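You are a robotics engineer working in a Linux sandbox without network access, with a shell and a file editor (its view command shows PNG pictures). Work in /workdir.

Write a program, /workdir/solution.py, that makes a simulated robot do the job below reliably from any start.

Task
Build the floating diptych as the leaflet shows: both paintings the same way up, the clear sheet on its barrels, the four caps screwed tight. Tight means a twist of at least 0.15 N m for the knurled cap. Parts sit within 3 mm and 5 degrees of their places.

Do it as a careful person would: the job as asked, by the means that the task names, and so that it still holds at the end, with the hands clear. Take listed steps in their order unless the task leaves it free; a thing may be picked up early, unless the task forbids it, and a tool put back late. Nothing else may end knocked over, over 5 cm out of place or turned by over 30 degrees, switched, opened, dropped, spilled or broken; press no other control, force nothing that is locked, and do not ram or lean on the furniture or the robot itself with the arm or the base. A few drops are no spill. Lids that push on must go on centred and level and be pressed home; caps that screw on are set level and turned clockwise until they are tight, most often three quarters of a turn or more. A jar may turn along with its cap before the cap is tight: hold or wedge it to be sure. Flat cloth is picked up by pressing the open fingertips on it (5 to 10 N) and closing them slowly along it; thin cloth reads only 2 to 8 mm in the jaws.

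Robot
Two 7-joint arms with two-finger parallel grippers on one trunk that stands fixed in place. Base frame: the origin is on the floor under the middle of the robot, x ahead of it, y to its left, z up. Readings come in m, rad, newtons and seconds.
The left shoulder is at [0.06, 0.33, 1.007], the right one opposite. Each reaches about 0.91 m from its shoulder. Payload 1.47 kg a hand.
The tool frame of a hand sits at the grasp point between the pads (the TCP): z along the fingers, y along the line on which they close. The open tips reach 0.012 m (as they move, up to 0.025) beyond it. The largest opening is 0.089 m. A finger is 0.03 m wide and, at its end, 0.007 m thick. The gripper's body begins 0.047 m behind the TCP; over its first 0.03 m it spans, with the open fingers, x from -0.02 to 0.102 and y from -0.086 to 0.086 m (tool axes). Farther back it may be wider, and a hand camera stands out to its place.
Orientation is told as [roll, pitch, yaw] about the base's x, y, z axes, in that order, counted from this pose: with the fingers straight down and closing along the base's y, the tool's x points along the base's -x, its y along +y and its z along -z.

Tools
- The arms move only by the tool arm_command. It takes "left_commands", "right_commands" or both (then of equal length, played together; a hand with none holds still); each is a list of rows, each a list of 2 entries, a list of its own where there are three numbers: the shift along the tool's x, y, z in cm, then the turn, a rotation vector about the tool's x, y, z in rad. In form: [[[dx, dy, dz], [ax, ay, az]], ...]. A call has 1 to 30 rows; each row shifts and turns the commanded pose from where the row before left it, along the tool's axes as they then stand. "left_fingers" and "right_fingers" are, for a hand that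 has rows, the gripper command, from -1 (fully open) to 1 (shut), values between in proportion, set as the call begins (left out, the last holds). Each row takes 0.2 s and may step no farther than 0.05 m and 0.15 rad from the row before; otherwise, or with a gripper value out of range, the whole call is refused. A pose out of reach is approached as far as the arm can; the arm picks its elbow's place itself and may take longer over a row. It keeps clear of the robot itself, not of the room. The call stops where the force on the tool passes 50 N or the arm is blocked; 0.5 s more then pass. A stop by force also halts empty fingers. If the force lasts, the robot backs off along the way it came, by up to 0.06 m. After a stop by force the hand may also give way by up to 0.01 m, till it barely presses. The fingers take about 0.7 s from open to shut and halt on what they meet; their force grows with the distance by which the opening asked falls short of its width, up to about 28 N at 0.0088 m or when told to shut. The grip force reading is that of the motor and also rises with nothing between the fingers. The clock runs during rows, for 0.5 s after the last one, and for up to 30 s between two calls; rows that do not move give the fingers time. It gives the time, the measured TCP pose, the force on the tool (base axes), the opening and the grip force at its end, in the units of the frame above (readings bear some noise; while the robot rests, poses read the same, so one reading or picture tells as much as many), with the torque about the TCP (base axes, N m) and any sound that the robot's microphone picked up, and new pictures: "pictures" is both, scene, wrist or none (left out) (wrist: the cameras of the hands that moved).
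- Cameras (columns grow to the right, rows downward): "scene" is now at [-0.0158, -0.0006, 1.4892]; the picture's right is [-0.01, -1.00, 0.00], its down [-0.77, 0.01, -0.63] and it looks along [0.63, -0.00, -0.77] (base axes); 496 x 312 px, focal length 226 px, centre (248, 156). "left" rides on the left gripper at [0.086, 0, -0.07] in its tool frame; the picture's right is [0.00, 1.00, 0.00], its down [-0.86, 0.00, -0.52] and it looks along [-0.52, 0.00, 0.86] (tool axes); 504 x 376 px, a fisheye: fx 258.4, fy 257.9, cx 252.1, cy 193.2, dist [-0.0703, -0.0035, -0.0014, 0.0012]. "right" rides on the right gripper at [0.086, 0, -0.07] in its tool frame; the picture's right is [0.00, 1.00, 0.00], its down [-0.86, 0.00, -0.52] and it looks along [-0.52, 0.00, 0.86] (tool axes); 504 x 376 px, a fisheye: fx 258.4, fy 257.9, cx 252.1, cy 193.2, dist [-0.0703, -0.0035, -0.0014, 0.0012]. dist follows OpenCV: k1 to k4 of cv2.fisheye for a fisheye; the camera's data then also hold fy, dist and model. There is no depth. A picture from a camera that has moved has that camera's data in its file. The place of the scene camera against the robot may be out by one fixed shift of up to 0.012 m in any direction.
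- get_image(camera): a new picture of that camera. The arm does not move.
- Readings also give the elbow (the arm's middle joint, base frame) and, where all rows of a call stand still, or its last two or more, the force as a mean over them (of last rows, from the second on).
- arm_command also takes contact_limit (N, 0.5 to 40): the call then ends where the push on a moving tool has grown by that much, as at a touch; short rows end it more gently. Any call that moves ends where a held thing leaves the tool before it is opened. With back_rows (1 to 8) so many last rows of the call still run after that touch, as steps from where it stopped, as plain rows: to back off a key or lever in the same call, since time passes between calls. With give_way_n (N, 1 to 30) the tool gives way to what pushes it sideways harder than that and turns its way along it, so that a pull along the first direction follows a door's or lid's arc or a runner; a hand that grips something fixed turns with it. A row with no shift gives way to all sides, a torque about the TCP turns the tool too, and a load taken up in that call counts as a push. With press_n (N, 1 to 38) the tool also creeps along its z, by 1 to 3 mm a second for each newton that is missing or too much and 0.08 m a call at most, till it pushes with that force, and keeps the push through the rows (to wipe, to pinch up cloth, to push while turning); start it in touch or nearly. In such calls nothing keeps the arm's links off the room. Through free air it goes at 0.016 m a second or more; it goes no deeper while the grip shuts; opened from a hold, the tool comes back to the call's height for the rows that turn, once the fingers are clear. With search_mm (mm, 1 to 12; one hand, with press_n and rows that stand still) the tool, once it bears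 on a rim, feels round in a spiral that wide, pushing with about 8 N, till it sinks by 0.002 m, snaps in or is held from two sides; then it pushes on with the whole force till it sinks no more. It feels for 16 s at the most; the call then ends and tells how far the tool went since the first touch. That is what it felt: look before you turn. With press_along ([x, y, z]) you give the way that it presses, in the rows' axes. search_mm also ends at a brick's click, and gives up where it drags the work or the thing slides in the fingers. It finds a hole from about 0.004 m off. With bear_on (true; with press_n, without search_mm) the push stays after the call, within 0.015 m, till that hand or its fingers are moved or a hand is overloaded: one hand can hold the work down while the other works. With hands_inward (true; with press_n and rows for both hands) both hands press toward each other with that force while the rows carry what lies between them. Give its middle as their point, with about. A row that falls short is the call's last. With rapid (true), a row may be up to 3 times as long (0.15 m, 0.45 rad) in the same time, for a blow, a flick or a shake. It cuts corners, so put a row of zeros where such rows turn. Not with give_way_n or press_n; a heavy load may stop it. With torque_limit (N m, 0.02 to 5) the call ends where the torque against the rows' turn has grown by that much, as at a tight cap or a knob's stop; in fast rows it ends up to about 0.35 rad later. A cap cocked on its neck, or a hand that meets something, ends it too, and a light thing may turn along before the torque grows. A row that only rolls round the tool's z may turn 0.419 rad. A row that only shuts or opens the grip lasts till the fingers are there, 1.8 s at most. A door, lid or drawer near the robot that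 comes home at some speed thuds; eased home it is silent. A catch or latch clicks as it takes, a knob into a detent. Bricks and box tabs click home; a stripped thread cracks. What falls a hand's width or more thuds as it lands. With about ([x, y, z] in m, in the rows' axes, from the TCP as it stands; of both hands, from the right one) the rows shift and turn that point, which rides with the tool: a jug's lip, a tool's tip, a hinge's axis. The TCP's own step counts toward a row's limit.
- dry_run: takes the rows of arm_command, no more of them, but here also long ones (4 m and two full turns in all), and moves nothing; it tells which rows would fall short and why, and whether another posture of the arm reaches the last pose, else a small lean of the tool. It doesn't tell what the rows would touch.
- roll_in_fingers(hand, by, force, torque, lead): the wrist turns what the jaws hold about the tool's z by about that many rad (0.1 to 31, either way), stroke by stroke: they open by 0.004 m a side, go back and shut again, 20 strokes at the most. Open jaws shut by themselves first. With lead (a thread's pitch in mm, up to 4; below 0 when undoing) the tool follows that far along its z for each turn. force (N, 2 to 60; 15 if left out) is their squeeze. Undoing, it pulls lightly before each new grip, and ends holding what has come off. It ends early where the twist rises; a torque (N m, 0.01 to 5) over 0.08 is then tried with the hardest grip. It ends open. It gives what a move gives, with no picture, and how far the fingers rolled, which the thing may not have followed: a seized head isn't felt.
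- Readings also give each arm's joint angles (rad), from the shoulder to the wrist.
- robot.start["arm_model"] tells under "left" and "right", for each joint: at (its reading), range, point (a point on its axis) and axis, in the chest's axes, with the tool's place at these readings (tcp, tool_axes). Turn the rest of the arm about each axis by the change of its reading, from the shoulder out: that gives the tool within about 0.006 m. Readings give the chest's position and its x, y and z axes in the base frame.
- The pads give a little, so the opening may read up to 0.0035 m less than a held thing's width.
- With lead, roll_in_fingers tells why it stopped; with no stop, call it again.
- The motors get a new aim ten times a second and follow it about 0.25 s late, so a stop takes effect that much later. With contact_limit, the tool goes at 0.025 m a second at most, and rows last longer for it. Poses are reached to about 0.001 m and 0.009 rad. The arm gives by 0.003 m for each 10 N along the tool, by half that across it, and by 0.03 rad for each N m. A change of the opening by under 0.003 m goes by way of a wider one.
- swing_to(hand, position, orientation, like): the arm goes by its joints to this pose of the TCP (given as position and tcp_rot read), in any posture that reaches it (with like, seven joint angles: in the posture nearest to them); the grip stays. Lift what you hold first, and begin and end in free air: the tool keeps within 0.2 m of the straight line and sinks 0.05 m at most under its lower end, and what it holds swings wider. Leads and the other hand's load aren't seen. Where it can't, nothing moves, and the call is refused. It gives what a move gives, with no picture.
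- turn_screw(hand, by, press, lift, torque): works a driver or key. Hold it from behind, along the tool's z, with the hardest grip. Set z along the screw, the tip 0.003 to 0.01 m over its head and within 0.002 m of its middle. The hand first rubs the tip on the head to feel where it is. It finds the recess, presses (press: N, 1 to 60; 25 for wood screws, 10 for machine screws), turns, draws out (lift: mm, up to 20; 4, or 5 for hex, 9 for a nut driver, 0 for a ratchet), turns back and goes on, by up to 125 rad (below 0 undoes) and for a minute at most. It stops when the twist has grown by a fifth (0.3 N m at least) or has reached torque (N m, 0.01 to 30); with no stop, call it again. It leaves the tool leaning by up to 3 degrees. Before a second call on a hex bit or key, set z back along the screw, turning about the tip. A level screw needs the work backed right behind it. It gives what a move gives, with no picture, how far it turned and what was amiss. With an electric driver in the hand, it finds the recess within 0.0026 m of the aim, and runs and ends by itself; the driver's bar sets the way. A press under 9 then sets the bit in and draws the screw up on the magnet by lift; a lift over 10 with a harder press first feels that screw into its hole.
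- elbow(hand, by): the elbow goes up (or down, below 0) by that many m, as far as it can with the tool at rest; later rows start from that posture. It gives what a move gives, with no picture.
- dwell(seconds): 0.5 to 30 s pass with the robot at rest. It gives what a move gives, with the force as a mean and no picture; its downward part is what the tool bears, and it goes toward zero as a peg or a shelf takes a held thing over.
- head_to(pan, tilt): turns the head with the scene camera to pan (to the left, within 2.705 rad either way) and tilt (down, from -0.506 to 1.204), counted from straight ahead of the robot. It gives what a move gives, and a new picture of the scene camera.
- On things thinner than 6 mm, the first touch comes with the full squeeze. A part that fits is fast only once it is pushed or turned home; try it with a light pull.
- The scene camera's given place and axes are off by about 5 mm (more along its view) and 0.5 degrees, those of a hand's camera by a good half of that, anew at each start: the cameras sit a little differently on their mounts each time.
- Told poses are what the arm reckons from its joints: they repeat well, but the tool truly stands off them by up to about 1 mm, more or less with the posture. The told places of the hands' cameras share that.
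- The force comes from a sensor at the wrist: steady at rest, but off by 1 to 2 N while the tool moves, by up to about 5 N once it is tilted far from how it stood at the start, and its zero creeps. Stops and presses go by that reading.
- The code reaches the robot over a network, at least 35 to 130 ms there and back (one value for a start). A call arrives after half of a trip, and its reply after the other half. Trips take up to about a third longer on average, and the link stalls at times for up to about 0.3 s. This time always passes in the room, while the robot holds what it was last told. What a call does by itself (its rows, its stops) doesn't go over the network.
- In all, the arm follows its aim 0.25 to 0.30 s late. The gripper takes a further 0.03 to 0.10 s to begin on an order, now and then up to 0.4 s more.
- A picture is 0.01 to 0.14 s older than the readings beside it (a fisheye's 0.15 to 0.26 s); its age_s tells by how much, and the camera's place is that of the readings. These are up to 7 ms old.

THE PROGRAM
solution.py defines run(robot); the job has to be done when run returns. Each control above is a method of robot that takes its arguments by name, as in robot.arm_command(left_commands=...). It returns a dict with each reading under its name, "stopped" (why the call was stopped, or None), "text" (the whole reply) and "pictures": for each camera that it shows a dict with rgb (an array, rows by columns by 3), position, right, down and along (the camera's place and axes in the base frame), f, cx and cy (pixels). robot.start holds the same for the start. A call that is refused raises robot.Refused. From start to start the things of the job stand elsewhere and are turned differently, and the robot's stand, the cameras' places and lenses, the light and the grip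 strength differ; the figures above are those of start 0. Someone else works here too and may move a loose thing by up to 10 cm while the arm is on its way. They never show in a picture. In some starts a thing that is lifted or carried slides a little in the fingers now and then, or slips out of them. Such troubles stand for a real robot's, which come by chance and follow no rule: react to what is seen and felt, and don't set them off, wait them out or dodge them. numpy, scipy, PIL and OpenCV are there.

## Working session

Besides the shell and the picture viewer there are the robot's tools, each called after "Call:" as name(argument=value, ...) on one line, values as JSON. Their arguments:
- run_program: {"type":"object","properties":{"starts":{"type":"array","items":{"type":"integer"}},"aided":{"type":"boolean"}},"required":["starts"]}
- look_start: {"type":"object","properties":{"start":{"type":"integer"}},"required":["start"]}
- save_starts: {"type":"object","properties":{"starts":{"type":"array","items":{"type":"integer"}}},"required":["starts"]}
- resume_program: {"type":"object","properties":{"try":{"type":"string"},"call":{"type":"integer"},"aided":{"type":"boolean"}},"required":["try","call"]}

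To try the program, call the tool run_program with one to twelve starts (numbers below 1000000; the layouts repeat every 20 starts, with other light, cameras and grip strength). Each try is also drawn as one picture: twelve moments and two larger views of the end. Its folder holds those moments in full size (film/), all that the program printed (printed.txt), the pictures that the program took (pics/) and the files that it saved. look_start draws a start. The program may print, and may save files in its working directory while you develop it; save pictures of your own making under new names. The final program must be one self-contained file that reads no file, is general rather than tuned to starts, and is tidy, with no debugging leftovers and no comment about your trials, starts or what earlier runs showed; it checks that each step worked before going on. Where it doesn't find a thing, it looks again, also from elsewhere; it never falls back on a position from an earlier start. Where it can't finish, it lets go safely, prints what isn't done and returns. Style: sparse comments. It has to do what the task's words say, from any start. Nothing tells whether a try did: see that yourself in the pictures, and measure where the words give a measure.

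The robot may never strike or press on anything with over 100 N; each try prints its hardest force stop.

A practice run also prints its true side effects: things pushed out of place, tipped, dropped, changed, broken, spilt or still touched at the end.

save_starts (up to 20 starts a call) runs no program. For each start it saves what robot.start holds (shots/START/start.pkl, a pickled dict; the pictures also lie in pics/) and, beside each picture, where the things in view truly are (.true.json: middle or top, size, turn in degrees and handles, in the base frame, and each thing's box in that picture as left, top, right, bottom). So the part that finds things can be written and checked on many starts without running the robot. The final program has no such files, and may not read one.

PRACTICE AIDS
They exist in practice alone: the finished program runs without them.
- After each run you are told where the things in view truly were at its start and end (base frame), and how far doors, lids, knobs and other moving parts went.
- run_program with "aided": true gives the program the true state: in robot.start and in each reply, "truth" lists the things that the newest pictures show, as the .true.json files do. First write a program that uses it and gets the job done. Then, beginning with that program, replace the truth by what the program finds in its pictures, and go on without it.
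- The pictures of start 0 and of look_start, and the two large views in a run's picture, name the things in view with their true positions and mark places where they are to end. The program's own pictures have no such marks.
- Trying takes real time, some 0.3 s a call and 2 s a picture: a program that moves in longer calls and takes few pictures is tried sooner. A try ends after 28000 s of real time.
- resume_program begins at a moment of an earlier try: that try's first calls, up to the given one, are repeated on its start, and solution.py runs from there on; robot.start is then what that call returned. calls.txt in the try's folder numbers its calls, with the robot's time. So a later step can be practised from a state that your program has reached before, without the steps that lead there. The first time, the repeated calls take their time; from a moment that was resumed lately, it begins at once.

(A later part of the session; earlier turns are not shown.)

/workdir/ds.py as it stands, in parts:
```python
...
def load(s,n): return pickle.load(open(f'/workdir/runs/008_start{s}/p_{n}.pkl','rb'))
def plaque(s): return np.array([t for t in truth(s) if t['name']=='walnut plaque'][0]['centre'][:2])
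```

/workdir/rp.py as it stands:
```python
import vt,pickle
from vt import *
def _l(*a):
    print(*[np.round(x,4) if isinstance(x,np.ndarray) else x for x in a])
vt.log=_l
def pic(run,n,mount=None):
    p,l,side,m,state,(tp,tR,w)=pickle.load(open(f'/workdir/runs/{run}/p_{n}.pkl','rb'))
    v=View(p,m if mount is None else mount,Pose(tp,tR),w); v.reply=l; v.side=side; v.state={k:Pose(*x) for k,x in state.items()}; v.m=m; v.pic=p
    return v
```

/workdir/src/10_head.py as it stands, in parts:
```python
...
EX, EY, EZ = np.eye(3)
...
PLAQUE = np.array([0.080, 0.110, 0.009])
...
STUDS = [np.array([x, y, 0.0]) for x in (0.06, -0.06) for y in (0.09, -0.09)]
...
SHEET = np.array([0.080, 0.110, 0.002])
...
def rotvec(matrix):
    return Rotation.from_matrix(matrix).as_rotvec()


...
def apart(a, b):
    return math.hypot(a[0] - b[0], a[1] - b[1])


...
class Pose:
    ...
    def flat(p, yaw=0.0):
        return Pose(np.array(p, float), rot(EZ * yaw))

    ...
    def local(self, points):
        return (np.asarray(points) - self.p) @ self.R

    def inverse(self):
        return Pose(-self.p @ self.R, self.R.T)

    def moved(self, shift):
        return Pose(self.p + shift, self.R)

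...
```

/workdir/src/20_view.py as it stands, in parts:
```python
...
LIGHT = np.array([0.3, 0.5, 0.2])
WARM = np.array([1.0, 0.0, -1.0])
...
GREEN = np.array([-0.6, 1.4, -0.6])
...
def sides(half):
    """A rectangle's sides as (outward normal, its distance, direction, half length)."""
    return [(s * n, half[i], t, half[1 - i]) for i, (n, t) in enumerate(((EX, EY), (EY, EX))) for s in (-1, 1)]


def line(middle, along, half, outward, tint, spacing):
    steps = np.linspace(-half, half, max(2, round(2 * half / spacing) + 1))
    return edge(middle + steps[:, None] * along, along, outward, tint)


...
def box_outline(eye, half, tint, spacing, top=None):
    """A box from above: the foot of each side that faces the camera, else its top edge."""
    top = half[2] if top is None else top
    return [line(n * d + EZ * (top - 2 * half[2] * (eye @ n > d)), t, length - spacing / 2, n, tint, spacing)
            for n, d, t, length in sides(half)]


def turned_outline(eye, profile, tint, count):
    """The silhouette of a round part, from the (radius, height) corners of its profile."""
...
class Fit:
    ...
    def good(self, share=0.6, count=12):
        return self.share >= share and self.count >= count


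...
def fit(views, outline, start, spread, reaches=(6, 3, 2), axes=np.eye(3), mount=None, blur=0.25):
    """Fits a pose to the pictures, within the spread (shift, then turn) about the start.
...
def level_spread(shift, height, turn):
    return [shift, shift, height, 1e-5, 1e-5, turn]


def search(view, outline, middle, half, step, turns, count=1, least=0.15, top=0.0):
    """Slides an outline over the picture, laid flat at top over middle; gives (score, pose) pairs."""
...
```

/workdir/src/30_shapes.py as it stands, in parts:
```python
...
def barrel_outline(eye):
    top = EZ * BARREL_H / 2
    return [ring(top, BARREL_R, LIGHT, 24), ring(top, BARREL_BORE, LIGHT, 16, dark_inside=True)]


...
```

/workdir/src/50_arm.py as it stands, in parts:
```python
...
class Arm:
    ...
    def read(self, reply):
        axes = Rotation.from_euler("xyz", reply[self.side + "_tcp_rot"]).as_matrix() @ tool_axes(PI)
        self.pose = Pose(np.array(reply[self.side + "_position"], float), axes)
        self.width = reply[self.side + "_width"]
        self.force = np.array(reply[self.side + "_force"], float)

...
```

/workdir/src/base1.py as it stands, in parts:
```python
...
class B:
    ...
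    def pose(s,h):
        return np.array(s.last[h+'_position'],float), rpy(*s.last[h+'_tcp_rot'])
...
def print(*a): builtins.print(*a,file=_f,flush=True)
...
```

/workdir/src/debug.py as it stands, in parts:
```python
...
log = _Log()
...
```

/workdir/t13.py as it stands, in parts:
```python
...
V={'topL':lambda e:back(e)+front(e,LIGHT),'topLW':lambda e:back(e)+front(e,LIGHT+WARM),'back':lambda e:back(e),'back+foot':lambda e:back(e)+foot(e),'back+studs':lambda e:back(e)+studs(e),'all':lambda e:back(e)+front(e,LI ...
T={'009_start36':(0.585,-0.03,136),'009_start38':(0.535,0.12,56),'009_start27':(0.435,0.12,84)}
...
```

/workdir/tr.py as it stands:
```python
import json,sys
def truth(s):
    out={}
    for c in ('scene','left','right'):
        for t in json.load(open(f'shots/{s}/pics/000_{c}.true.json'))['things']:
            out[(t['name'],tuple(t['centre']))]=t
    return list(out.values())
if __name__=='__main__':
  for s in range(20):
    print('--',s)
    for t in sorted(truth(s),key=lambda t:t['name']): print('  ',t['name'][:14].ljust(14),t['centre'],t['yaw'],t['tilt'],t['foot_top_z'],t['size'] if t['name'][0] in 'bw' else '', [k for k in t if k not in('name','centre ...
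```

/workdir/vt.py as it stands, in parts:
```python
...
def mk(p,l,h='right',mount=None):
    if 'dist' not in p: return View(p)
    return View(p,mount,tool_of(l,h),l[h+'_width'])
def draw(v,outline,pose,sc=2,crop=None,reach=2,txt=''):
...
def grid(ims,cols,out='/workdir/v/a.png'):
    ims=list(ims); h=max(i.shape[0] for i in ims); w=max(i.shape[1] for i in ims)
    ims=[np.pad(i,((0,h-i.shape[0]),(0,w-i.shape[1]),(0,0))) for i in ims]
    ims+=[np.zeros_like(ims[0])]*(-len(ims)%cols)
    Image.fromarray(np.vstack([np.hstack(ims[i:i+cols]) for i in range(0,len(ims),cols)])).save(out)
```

View /workdir/v/a.png

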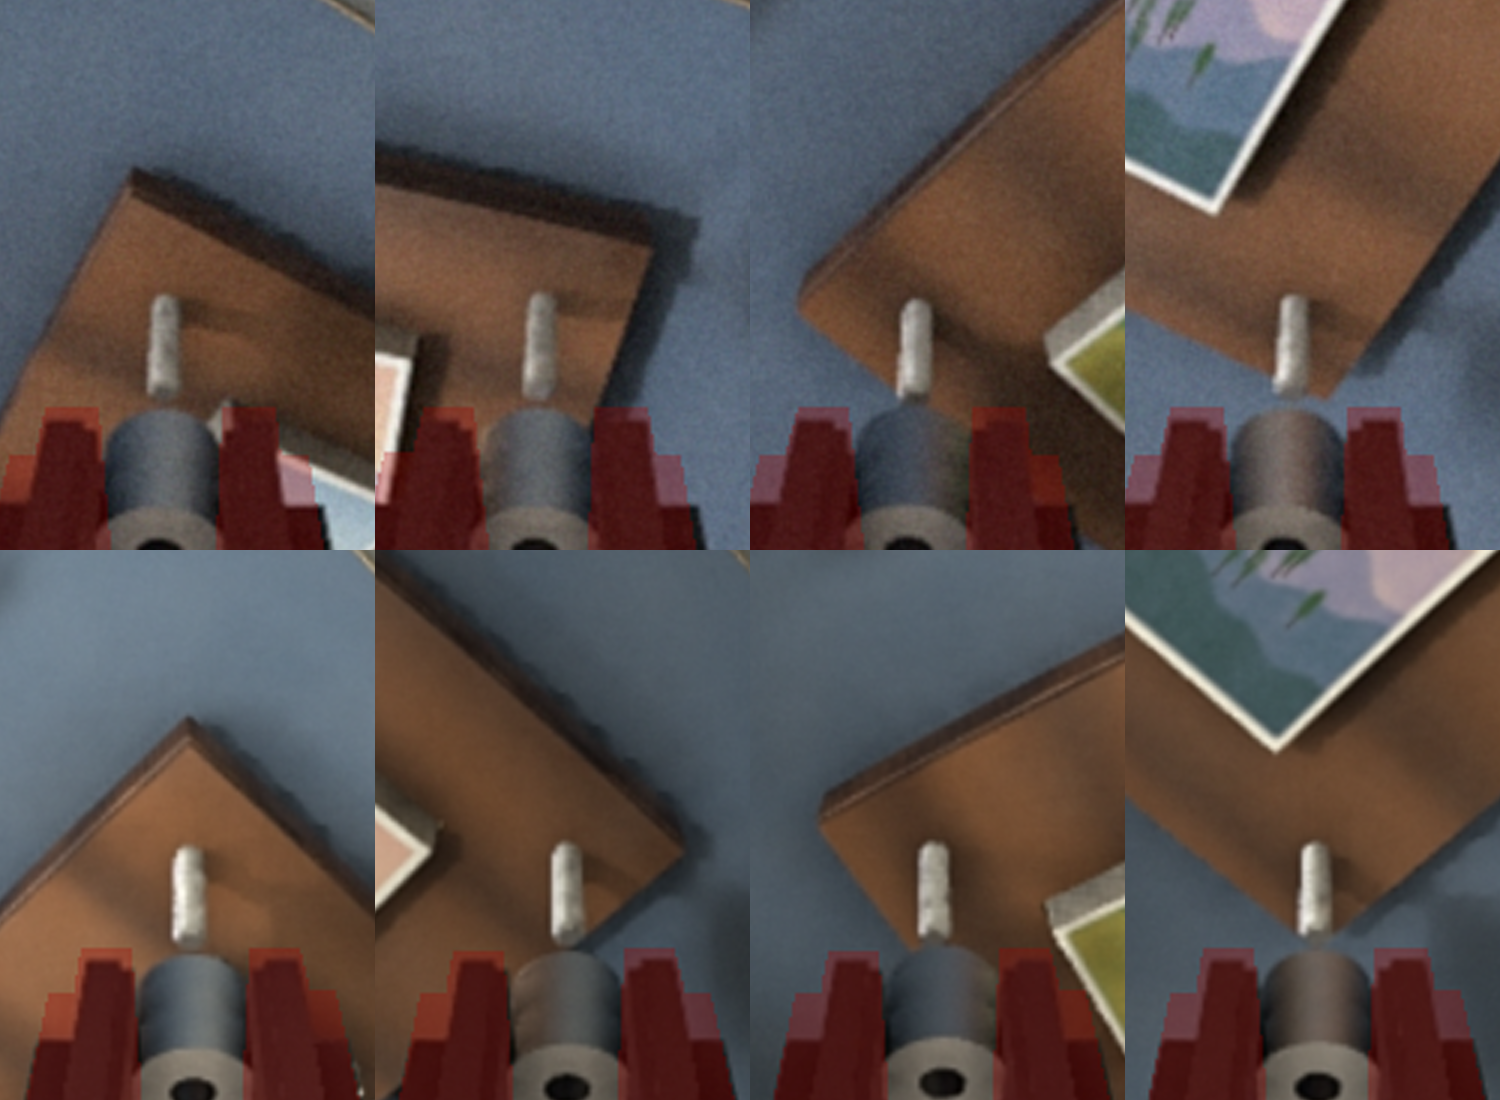

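```bash
cd /workdir && ls runs/00[5-7]_start7/*.pkl | sed 's/runs.00//; s/_start7.p_/:/; s/.pkl//' | tr '\n' ' '
```

```text
5:1 5:10 5:11 5:12 5:13 5:14 5:15 5:16 5:17 5:18 5:19 5:2 5:20 5:21 5:3 5:4 5:5 5:6 5:7 5:8 5:9 6:1 6:10 6:11 6:12 6:13 6:14 6:2 6:3 6:4 6:5 6:6 6:7 6:8 6:9 7:1 7:10 7:11 7:12 7:13 7:14 7:15 7:16 7:17 7:18 7:19 7:2 7:20 7:21 7:22 7:23 7:24 7:25 7:26 7:27 7:28 7:29 7:3 7:30 7:31 7:32 7:33 7:4 7:5 7:6 7:7 7:8 7:9 
```

```bash
cd /workdir && python - <<'EOF'
from rp import *
ims=[]
for n in range(1,34):
    p=pickle.load(open(f'runs/007_start7/p_{n}.pkl','rb'))
    if 'dist' not in p[0]: continue
    im=np.ascontiguousarray(p[0]['rgb'][60:290,172:332]); cv2.putText(im,str(n),(2,12),0,0.45,(255,255,0),1); ims.append(im)
grid(ims,9)
EOF
```

```text
(no output)
```

View /workdir/v/a.png

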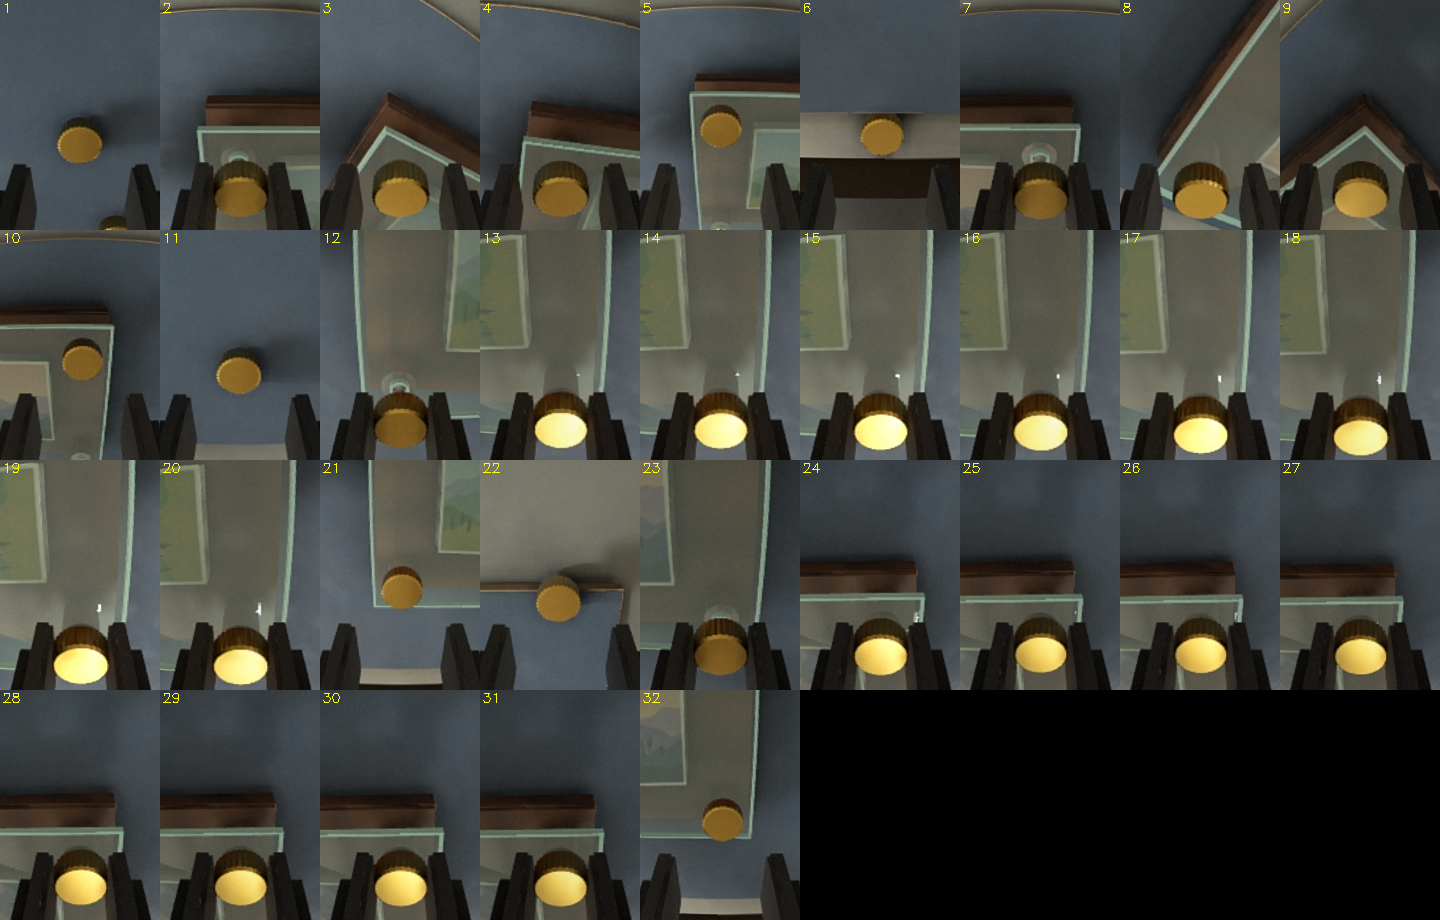

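```bash
cd /workdir && awk '$1>=140 && $1<=147' runs/009_start27/log.txt | cut -c1-250; grep -h "   move" runs/009_start*/log.txt | python -c "
import sys,re
for l in sys.stdin:
    for m in re.finditer(r'\((\w) \[(.*?)\] \[(.*?)\] (\d+)',l):
        e=[float(x) for x in m.group(3).split()]
        if max(map(abs,e))>2.4 and 'stopped' not in l: print(l.split()[0],m.group(0))
"; python -c "
import pickle
s=pickle.load(open('shots/7/start.pkl','rb')); print(s['arm_model']['right'])"; sed -n 1,103p src/base1.py | grep -n "class Kin" -A45
```

```text
140    pic 42 right
140 plaque [-0.4561 0.2606 0.0000] 0.0184 1 66 [0.0600 0.0808]
140 seated? barrel [-1.4 -1.0 0.0] [-0.0000 0.0000 0.0000] 1 24
140 == laying the sheet
141    move ((r [0.2959 -0.5331 1.0179] [-4.2 -3.1 -9.1] 21 [-0.3000 0.3000 0.4000] 0.0275))  256.1 
141 MISHAP laying the sheet the hand fell short
141 == laying the sheet
142    move ((l [0.4653 0.4218 0.9166] [0.4997 0.6312 0.7877] 6 [-0.2000 0.8000 -0.2000] 0.0887))  258.4 
143    pic 43 left
143 sheet [0.4271 0.4211 0.8007] 0.005 0.87 110
144    move ((l [0.4265 0.5727 0.8652] [0.1958 0.7809 0.6531] 7 [0.1000 0.6000 0.1000] 0.0336))  260.9 
145    move ((r [0.4265 0.2701 0.8512] [-1.4 -0.2 -2.7] 4 [-0.8 0.3 -1.4] 0.0336))  265.7 
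146    move ((l [0.4266 0.5691 0.8476] [0.2774 0.7164 0.6037] 7 [-0.3000 0.2000 -0.1000] 0.0336) (r [0.4278 0.2732 0.8469] [-0.0588 -0.6270 -0.0963] 4 [-0.6 0.0 -1.4] 0.0336))  267 
147    pic 44 left
89 (r [0.4912 0.2155 0.8410] [0.4 0.2 -3.2] 3
141 (r [0.2959 -0.5331 1.0179] [-4.2 -3.1 -9.1] 21
145 (r [0.4265 0.2701 0.8512] [-1.4 -0.2 -2.7] 4
137 (r [0.2966 -0.5312 1.0225] [-3.3 -1.2 -4.6] 13
166 (r [0.5760 0.1578 0.8396] [-2.0 0.1 -2.7] 7
173 (r [0.2980 -0.5274 1.0295] [-1.9 2.6 2.4] 6
209 (l [0.5793 0.3424 0.8414] [0.8 -4.1 0.9] 5
209 (r [0.5819 0.1093 0.8414] [1.8 -2.5 -1.1] 6
82 (r [0.5336 0.1644 0.8404] [2.7 -1.3 -2.7] 5
104 (r [0.5271 0.1697 0.8400] [1.5 -1.3 -2.9] 2
125 (r [0.5279 0.1699 0.8405] [0.0 -2.6 -2.6] 16
145 (r [0.5290 0.1670 0.8403] [-2.8 -0.8 -3.2] 44
167 (r [0.5278 0.1728 0.8394] [2.3 -1.0 -3.1] 8
189 (r [0.5197 0.1749 0.8394] [-2.3 0.4 -4.2] 4
{'at': [1.57027, -0.82065, -0.87144, 2.01481, -0.60022, 1.70362, -2.34084], 'range': [[-3.05433, 3.05433], [-2.02458, 2.05949], [-3.05433, 3.05433], [-0.05236, 3.15905], [-3.05433, 3.05433], [-1.65806, 3.10669], [-3.05433, 3.05433]], 'point': [[0.06, -0.33, 0.0], [0.06, -0.33, 0.0], [0.0599, -0.5444, 0.1997], [0.1001, -0.5213, 0.2245], [0.3623, -0.3147, 0.3332], [0.3623, -0.3147, 0.3332], [0.4153, -0.2602, 0.2362]], 'axis': [[0.0, 0.0, 1.0], [-1.0, 0.0005, 0.0], [-0.0004, -0.7316, 0.6817], [-0.6435, 0.522, 0.5599], [0.6914, 0.7102, 0.1324], [-0.7166, 0.6975, 0.0], [0.0, -0.0001, -1.0]], 'slides': [False, False, False, False, False, False, False], 'tcp': [0.4153, -0.2603, 0.0864], 'tool_axes': [[-1.0, 0.0019, 0.0], [0.0019, 1.0, -0.0001], [0.0, -0.0001, -1.0]]}
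8:class Kin:
9-    def __init__(s,m,chest):
10-        s.q0=np.array(m['at']); s.P=np.array(m['point'])+chest; s.A=np.array(m['axis']); s.A/=np.linalg.norm(s.A,axis=1)[:,None]
11-        s.tcp=np.array(m['tcp'])+chest; s.R=Rot.from_matrix(np.array(m['tool_axes']).T).as_matrix(); s.lim=np.array(m['range'])
12-    def fk(s,q):
13-        R=np.eye(3); t=np.zeros(3); P=[];A=[]
14-        for i in range(7):
15-            P.append(R@s.P[i]+t); A.append(R@s.A[i])
16-            Q=cv2.Rodrigues(s.A[i]*(q[i]-s.q0[i]))[0]
17-            t=t+R@(s.P[i]-Q@s.P[i]); R=R@Q
18-        return R@s.tcp+t,R@s.R,np.array(P),np.array(A)
19-    def ik(s,p,R,q):
20-        q=np.array(q,float); free=[0,1,3,4,5,6]
21-        for _ in range(60):
22-            a,Ra,P,A=s.fk(q)
23-            e=np.r_[p-a,0.3*cv2.Rodrigues(R@Ra.T)[0].ravel()]
24-            if np.linalg.norm(e)<1e-4: break
25-            J=np.vstack([np.cross(A,a-P).T,0.3*A.T])[:,free]
26-            d=J.T@np.linalg.solve(J@J.T+1e-4*np.eye(6),e)
27-            q[free]+=d/max(1,np.abs(d).max()/0.4)
28-        q[6]=(q[6]+math.pi)%(2*math.pi)-math.pi
29-        return q,np.linalg.norm(e)
30-class B:
31-    def __init__(s,robot):
32-        s.r=robot; s.last=dict(robot.start); s.n=0
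33-        s.cmd={h:s.pose(h) for h in('left','right')}
34-        if 'arm_model' in robot.start:
35-            s.kin={h:Kin(robot.start['arm_model'][h],np.array(robot.start['chest position'])) for h in('left','right')}
36-    def upd(s,o):
37-        s.last.update(o); return o
38-    def pose(s,h):
39-        return np.array(s.last[h+'_position'],float), rpy(*s.last[h+'_tcp_rot'])
40-    def canon(s,h,p,R):
41-        sh=s.kin[h].P[0]; az=math.atan2(p[1]-sh[1],p[0]-sh[0])
42-        return s.kin[h].ik(np.array(p),R,[az*s.kin[h].A[0][2],0,0,2,0,1.2,0])
43-    def swing(s,h,p,R):
44-        q,e=s.canon(h,p,R); print('ik',q.round(2),e)
45-        o=s.upd(s.r.swing_to(hand=h,position=list(p),orientation=torpy(R),like=q.tolist()))
46-        s.cmd[h]=(np.array(p,float),R); return o
47-    def rows(s,h,p,R,step=0.045,ang=0.14,start=None,n=1):
48-        p0,R0=start or s.cmd[h]
49-        p=np.array(p,float)
50-        if R is None: R=R0
51-        v=Rot.from_matrix(R0.T@R).as_rotvec()
52-        n=max(n,math.ceil(np.linalg.norm(p-p0)/step),math.ceil(np.linalg.norm(v)/ang))
53-        out=[]
```

```bash
cd /workdir && cat > t19.py <<'EOF'
exec(open('t13.py').read().split('for name,ol')[0])
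import re
def stud_outline(eye): return turned_outline(eye,[(0.0025,-0.0165),(0.0025,0.0165)],LIGHT,36)
for r,(x,y,_) in T.items():
  if '38' in r: continue
  for use in ((0,1,2,3,4,5),(0,1,2,4,5)):
    P=Pose.flat([x,y,0.767]); ol=V['back']
    vs=[pic(r,8+n,np.zeros(6)) for n in use]
    f=fit(vs,ol,P,[0.01,0.01,1e-5,0.001,0.001,0.05],(12,8,4,2,2),mount=np.zeros(6),blur=1e-3); print(r,f.mount*1e3)
    L=open(f'runs/{r}/log.txt').read().split('\n')
    idx=[i for i,l in enumerate(L) if ' grip air' in l][2:6]
    for i,st in zip(idx,STUDS):
        n=[int(k.split()[2]) for k in L[:i] if '   pic' in k][-1]
        v=pic(r,n,f.mount); rest=pic(r,n-1,f.mount); far=pic(r,n-2,f.mount)
        b0=fit([rest],barrel_outline,Pose.flat([*rest.tool.p[:2],0.76]),level_spread(0.003,1e-5,1e-5),(5,3,2))
        bf=fit([far],barrel_outline,b0.pose,level_spread(0.003,1e-5,1e-5),(5,3,2))
        b=fit([v],barrel_outline,v.tool@rest.tool.inverse()@b0.pose,level_spread(0.003,1e-5,1e-5),(3,2))
        pl=fit([v],V['topLW'],v.state['plaque'].moved(EZ*(0.767-v.state['plaque'].p[2])),level_spread(0.003,1e-5,0.03),(5,3,2),blur=1e-3)
        s0=pl.pose@Pose.flat(st+EZ*0.0165)
        s=fit([v],stud_outline,s0,level_spread(0.002,1e-5,1e-5),(4,3,2))
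        want=v.tool.p+(s.pose.p-b.pose.p)
        j=[k for k in range(i,len(L)) if ' insert ' in L[k]][0]
        first=np.array(re.search(r'\(r \[(.*?)\]',L[j-1]).group(1).split(),float)
        print('  ',n,'far-rest',(bf.pose.p-b0.pose.p)[:2]*1e3,'stud-plaque',(s.pose.p-s0.p)[:2]*1e3,round(s.share,2),s.error[:2]*1e3,'wanted - first touch',(want-first)[:2]*1e3,L[j].split()[2])
EOF
python t19.py
```

```text
009_start36 [ 4.41  0.04  6.69  3.08 -2.25  0.13]
   29 far-rest [0.84 0.57] stud-plaque [ 0.38 -0.03] 0.92 [0.21 0.12] wanted - first touch [-0.12  0.57] 0.1
   33 far-rest [1.13 0.38] stud-plaque [0.54 0.62] 0.89 [0.17 0.07] wanted - first touch [-0.08  0.75] -0
   37 far-rest [1.04 0.5 ] stud-plaque [-0.86 -1.48] 0.81 [0.2  0.18] wanted - first touch [-1.26  0.05] 32.5
   41 far-rest [ 0.99 -0.19] stud-plaque [-0.56  0.15] 0.75 [0.24 0.14] wanted - first touch [-1.35 -0.98] 32.4
009_start36 [ 4.32  0.21  6.81  3.43 -1.74 -0.52]
   29 far-rest [0.84 0.57] stud-plaque [ 0.38 -0.03] 0.92 [0.21 0.12] wanted - first touch [-0.12  0.56] 0.1
   33 far-rest [1.13 0.38] stud-plaque [0.55 0.63] 0.89 [0.17 0.07] wanted - first touch [-0.07  0.75] -0
   37 far-rest [1.03 0.5 ] stud-plaque [-0.85 -1.47] 0.81 [0.2  0.18] wanted - first touch [-1.24  0.06] 32.5
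   41 far-rest [ 0.99 -0.2 ] stud-plaque [-0.56  0.15] 0.75 [0.24 0.14] wanted - first touch [-1.35 -0.99] 32.4
009_start27 [-0.07  1.16  0.65  3.17 -5.5   7.09]
   29 far-rest [0.58 0.39] stud-plaque [0.14 1.38] 0.81 [0.22 0.21] wanted - first touch [0.01 1.52] 31.5
   33 far-rest [0.09 0.3 ] stud-plaque [0.84 0.6 ] 0.81 [0.16 0.17] wanted - first touch [-0.22  0.53] 32
   37 far-rest [0.51 1.11] stud-plaque [-0.36 -1.17] 0.83 [0.25 0.42] wanted - first touch [-1.11  1.1 ] 32.9
   41 far-rest [0.71 0.04] stud-plaque [-0.96 -0.45] 0.86 [0.19 0.2 ] wanted - first touch [-1.31 -0.63] 31.8
009_start27 [-0.03  1.29  0.74  3.39 -5.67  7.06]
   29 far-rest [0.57 0.4 ] stud-plaque [0.22 1.42] 0.78 [0.23 0.21] wanted - first touch [0.07 1.57] 31.5
   33 far-rest [0.09 0.31] stud-plaque [0.84 0.59] 0.81 [0.16 0.17] wanted - first touch [-0.23  0.53] 32
   37 far-rest [0.5  1.11] stud-plaque [-0.34 -1.18] 0.83 [0.25 0.42] wanted - first touch [-1.12  1.1 ] 32.9
   41 far-rest [0.71 0.05] stud-plaque [-0.96 -0.45] 0.86 [0.19 0.2 ] wanted - first touch [-1.32 -0.62] 31.8
```

```bash
cd /workdir && cat > t20.py <<'EOF'
from rp import *
from tr import truth
def mkol(b):
    def ol(eye):
        return [line(n*(d-b) if d-eye@n>eye[2] else n*d-EZ*b,t,length-0.003,n,WARM,0.005) for n,d,t,length in sides(PLAQUE) if eye@n<d]
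    return ol
for b in (0,0.0005,0.001,0.0015,0.002):
    ol=mkol(b); PZ=[];SZ=[];E=[];FR=[]
    for s in STARTS:
        T=truth(s); M={}
        for h in('right','left'):
            vs=[mk(*load(s,f'c{h[0]}{k}'),h) for k in range(4)]
            P=Pose.flat([*plaque(s),0.767])
            f=fit(vs,ol,P,[0.01,0.01,1e-5,0.001,0.001,1e-4],(12,8,4,2,2),mount=np.zeros(6),blur=1e-3); M[h]=f.mount
            g=fit(vs,ol,f.pose,[0.01,0.01,0.01,0.001,0.001,1e-4],(2,2),mount=f.mount,blur=1e-3)
            E.append(np.r_[(f.pose.p-P.p)[:2]*1e3,(g.pose.p-P.p)[2]*1e3,f.share])
        for k in range(10):
            try: v=mk(*load(s,f'o{k}'),'right',M['right'])
            except Exception: continue
            for t in T:
                if 'painting' in t['name'] and t['tilt']<1 and apart(t['centre'],v.tool.p)<0.03:
                    P=Pose.flat([*t['centre'][:2],t['foot_top_z'][0]+0.0075],math.radians(t['yaw']+90))
                    g=fit([v],painting_outline,P,[0.004]*3+[1e-3,1e-3,0.05],(6,4,2,2))
                    if g.good(0.8): PZ.append((g.pose.p-P.p)*1e3)
        t=[t for t in T if 'sheet' in t['name']][0]
        v=mk(*load(s,f'sh0'),'left',M['left']); P=Pose.flat(t['centre'])
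        g=fit([v],lambda e:box_outline(e,SHEET+[0.001,0.001,0.0002],GREEN,0.005),P,[0.004]*3+[1e-3,1e-3,0.05],(6,4,2,2),blur=1e-3); SZ.append((g.pose.p-P.p)*1e3)
    for r,xy in (('009_start36',(0.585,-0.03)),('009_start27',(0.435,0.12))):
        vs=[pic(r,8+n,np.zeros(6)) for n in range(6)]
        f=fit(vs,ol,Pose.flat([*xy,0.767]),[0.01,0.01,1e-5,0.001,0.001,0.05],(12,8,4,2,2),mount=np.zeros(6),blur=1e-3)
        for n in (29,33,37,41):
            rest=pic(r,n-1,f.mount); far=pic(r,n-2,f.mount)
            b0=fit([rest],barrel_outline,Pose.flat([*rest.tool.p[:2],0.76]),level_spread(0.003,1e-5,1e-5),(5,3,2))
            bf=fit([far],barrel_outline,b0.pose,level_spread(0.003,1e-5,1e-5),(5,3,2))
            FR.append((bf.pose.p-b0.pose.p)@rest.tool.R*1e3)
    print(b,'cal',np.mean(E,0),np.std(E,0),'\n   painting',np.mean(PZ,0),np.std(PZ,0),'sheet',np.mean(SZ,0),np.std(SZ,0),'far-rest',np.mean(FR[:4],0)[:2],np.mean(FR[4:],0)[:2])
EOF
python t20.py
```

```text
0 cal [-0.11 -0.1  -1.04  0.94] [0.45 0.4  0.86 0.05] 
   painting [ 0.27 -0.01  0.53] [0.47 0.76 0.54] sheet [0.3  0.05 1.04] [0.3  0.46 0.41] far-rest [ 1.21 -0.42] [ 0.96 -0.05]
0.0005 cal [-0.08 -0.1  -0.55  0.94] [0.45 0.41 0.87 0.05] 
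   painting [0.26 0.02 0.09] [0.47 0.77 0.54] sheet [0.28 0.06 0.57] [0.3  0.46 0.41] far-rest [ 0.99 -0.4 ] [ 0.72 -0.05]
0.001 cal [-0.05 -0.1  -0.06  0.94] [0.45 0.41 0.87 0.04] 
   painting [ 0.25  0.05 -0.35] [0.46 0.78 0.55] sheet [0.25 0.06 0.09] [0.29 0.46 0.41] far-rest [ 0.76 -0.39] [ 0.47 -0.05]
0.0015 cal [-0.02 -0.09  0.42  0.94] [0.46 0.42 0.88 0.04] 
   painting [ 0.25  0.08 -0.81] [0.46 0.8  0.57] sheet [ 0.21  0.06 -0.4 ] [0.3  0.46 0.41] far-rest [ 0.53 -0.39] [ 0.21 -0.07]
0.002 cal [ 0.02 -0.07  0.9   0.93] [0.45 0.42 0.9  0.05] 
   painting [ 0.26  0.11 -1.28] [0.47 0.82 0.58] sheet [ 0.16  0.07 -0.92] [0.31 0.46 0.41] far-rest [ 0.3  -0.39] [-0.03 -0.07]
```

```bash
cd /workdir && cat > t21.py <<'EOF'
exec(open('t20.py').read().split('for b in')[0])
ol=mkol(0.001); ims=[]
for r,xy in (('009_start36',(0.585,-0.03)),('009_start27',(0.435,0.12))):
    vs=[pic(r,8+n,np.zeros(6)) for n in range(6)]
    f=fit(vs,ol,Pose.flat([*xy,0.767]),[0.01,0.01,1e-5,0.001,0.001,0.05],(12,8,4,2,2),mount=np.zeros(6),blur=1e-3)
    for n in (29,33,37,41):
        rest=pic(r,n-1,f.mount); far=pic(r,n-2,f.mount); o=[]
        b0=fit([rest],barrel_outline,Pose.flat([*rest.tool.p[:2],0.76]),level_spread(0.003,1e-5,1e-5),(5,3,2))
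        for v in (rest,far):
            for k in (0,1):
                b=fit([v],lambda e:barrel_outline(e)[k:k+1],b0.pose,level_spread(0.003,1e-5,1e-5),(3,2),blur=1)
                o.append(((b.pose.p-b0.pose.p)@rest.tool.R*1e3)[:2])
        print(*o,'in tool',rest.tool.local(b0.pose.p)*1e3)
        if n<34: ims+=[draw(v,barrel_outline,b0.pose,sc=5,crop=36) for v in (rest,far)]
grid(ims,4)
EOF
python t21.py
```

```text
[-0.03 -0.  ] [-0.01 -0.01] [ 0.87 -0.27] [ 0.78 -0.31] in tool [-0.59  0.13 22.5 ]
[ 0.02 -0.02] [-0.02 -0.01] [ 0.86 -0.62] [ 0.83 -0.61] in tool [-0.09  0.17 22.2 ]
[0.02 0.05] [-0.03 -0.02] [ 0.47 -0.92] [ 0.54 -0.9 ] in tool [ 0.25  0.   22.1 ]
[0.04 0.09] [-0.04 -0.03] [0.88 0.23] [0.84 0.25] in tool [-0.75  0.14 22.89]
[-0.13 -0.17] [-0.03  0.01] [ 0.44 -0.02] [ 0.49 -0.1 ] in tool [-0.62  0.23 21.6 ]
[0.01 0.05] [-0.02 -0.01] [-0.07 -0.26] [-0.05 -0.33] in tool [-0.19 -0.03 22.  ]
[ 0.01 -0.02] [-0.03  0.  ] [1.  0.2] [0.97 0.16] in tool [ 0.59  0.1  22.2 ]
[0.06 0.02] [-0.06 -0.01] [ 0.5  -0.05] [ 0.47 -0.05] in tool [ 0.16  0.16 22.1 ]
```

View /workdir/v/a.png

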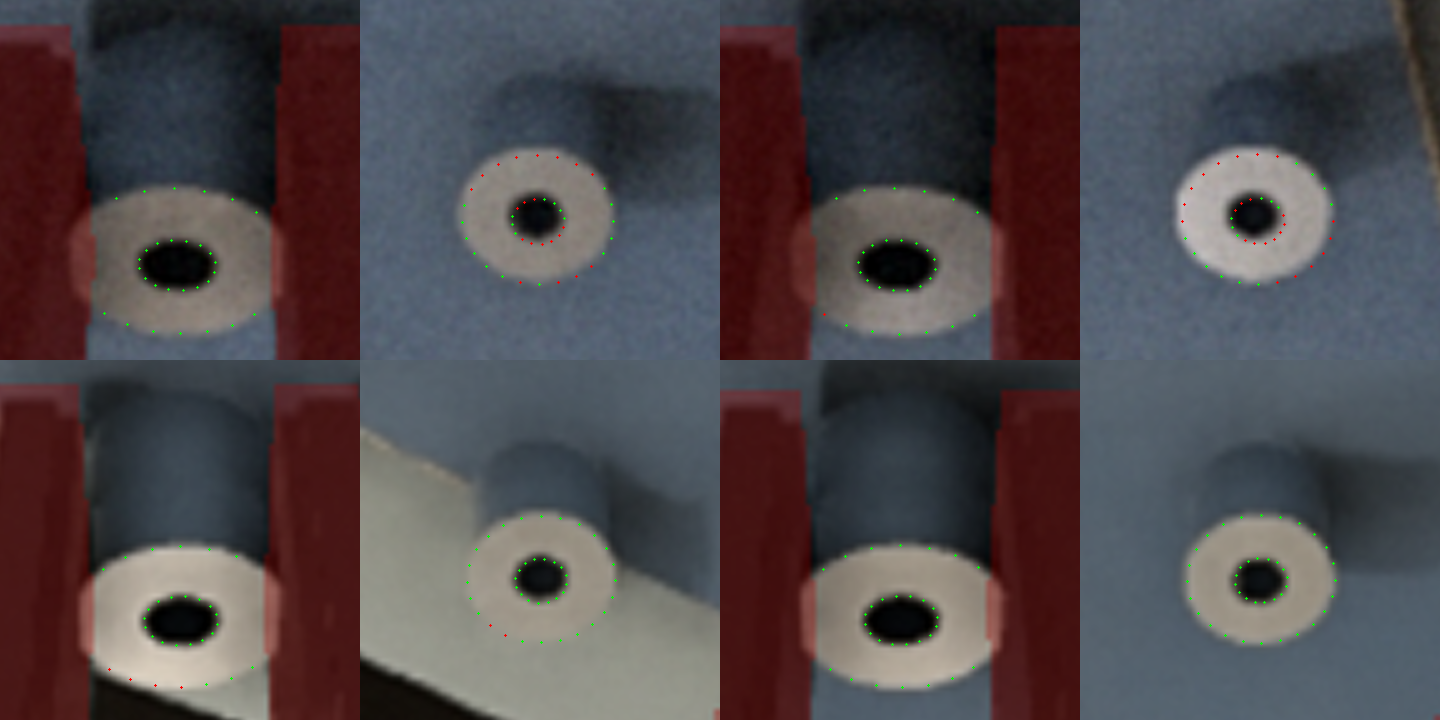

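```bash
cd /workdir && cat > t22.py <<'EOF'
exec(open('t20.py').read().split('for b in')[0])
ol=mkol(0.001)
for r,xy in (('009_start36',(0.585,-0.03)),('009_start27',(0.435,0.12))):
  for ns in (list(range(8,14)),list(range(8,15)),[8,9,11,13,14,22]):
    vs=[pic(r,n,np.zeros(6)) for n in ns]
    f=fit(vs,ol,Pose.flat([*xy,0.767]),[0.01,0.01,1e-5,0.001,0.001,0.05],(12,8,4,2,2),mount=np.zeros(6),blur=1e-3); FR=[]
    for n in (29,33,37,41):
        rest=pic(r,n-1,f.mount); far=pic(r,n-2,f.mount); o=[]
        b0=fit([rest],barrel_outline,Pose.flat([*rest.tool.p[:2],0.76]),level_spread(0.003,1e-5,1e-5),(5,3,2))
        bf=fit([far],barrel_outline,b0.pose,level_spread(0.003,1e-5,1e-5),(5,3,2))
        FR.append(np.r_[((bf.pose.p-b0.pose.p)@rest.tool.R*1e3)[:2],rest.tool.local(b0.pose.p)[1]*1e3,rotvec(far.told.R@rest.told.R.T)@rest.tool.R*1e3])
    print(r,ns,f.mount*1e3,round(f.share,2),np.mean(FR,0))
  print(np.array(FR))
EOF
python t22.py
```

```text
009_start36 [8, 9, 10, 11, 12, 13] [ 4.24  0.07  7.1   4.38 -1.58  0.72] 0.98 [ 0.76 -0.39  0.11  0.07  0.04  0.1 ]
009_start36 [8, 9, 10, 11, 12, 13, 14] [ 3.86 -0.16  7.1   3.48 -0.   -0.32] 0.97 [ 0.68 -0.34 -0.06  0.07  0.04  0.1 ]
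009_start36 [8, 9, 11, 13, 14, 22] [ 4.08 -1.02  7.27  0.37 -1.35  1.41] 0.97 [ 0.32 -0.36 -0.03  0.07  0.04  0.1 ]
[[ 0.39 -0.26 -0.01 -0.58  0.4  -0.03]
 [ 0.4  -0.58  0.04  0.28  0.33 -0.54]
 [ 0.06 -0.88 -0.13  0.42 -0.26  0.22]
 [ 0.45  0.27 -0.    0.16 -0.32  0.74]]
009_start27 [8, 9, 10, 11, 12, 13] [-0.    0.66  0.89  2.82 -5.88  7.28] 0.98 [ 0.47 -0.05  0.11 -0.07  0.51 -0.01]
009_start27 [8, 9, 10, 11, 12, 13, 14] [ 0.45  0.06  0.99  0.31 -7.88  5.54] 0.98 [ 0.23 -0.22  0.4  -0.07  0.51 -0.01]
009_start27 [8, 9, 11, 13, 14, 22] [-0.27 -0.02  1.02  0.32 -4.75 -1.19] 0.98 [ 0.2  -0.27  0.24 -0.07  0.51 -0.01]
[[ 0.21 -0.29  0.36  0.25  0.94  0.96]
 [-0.32 -0.52  0.1   0.1  -0.2  -0.92]
 [ 0.72 -0.03  0.21 -0.72  0.72 -0.14]
 [ 0.21 -0.26  0.28  0.07  0.57  0.07]]
```

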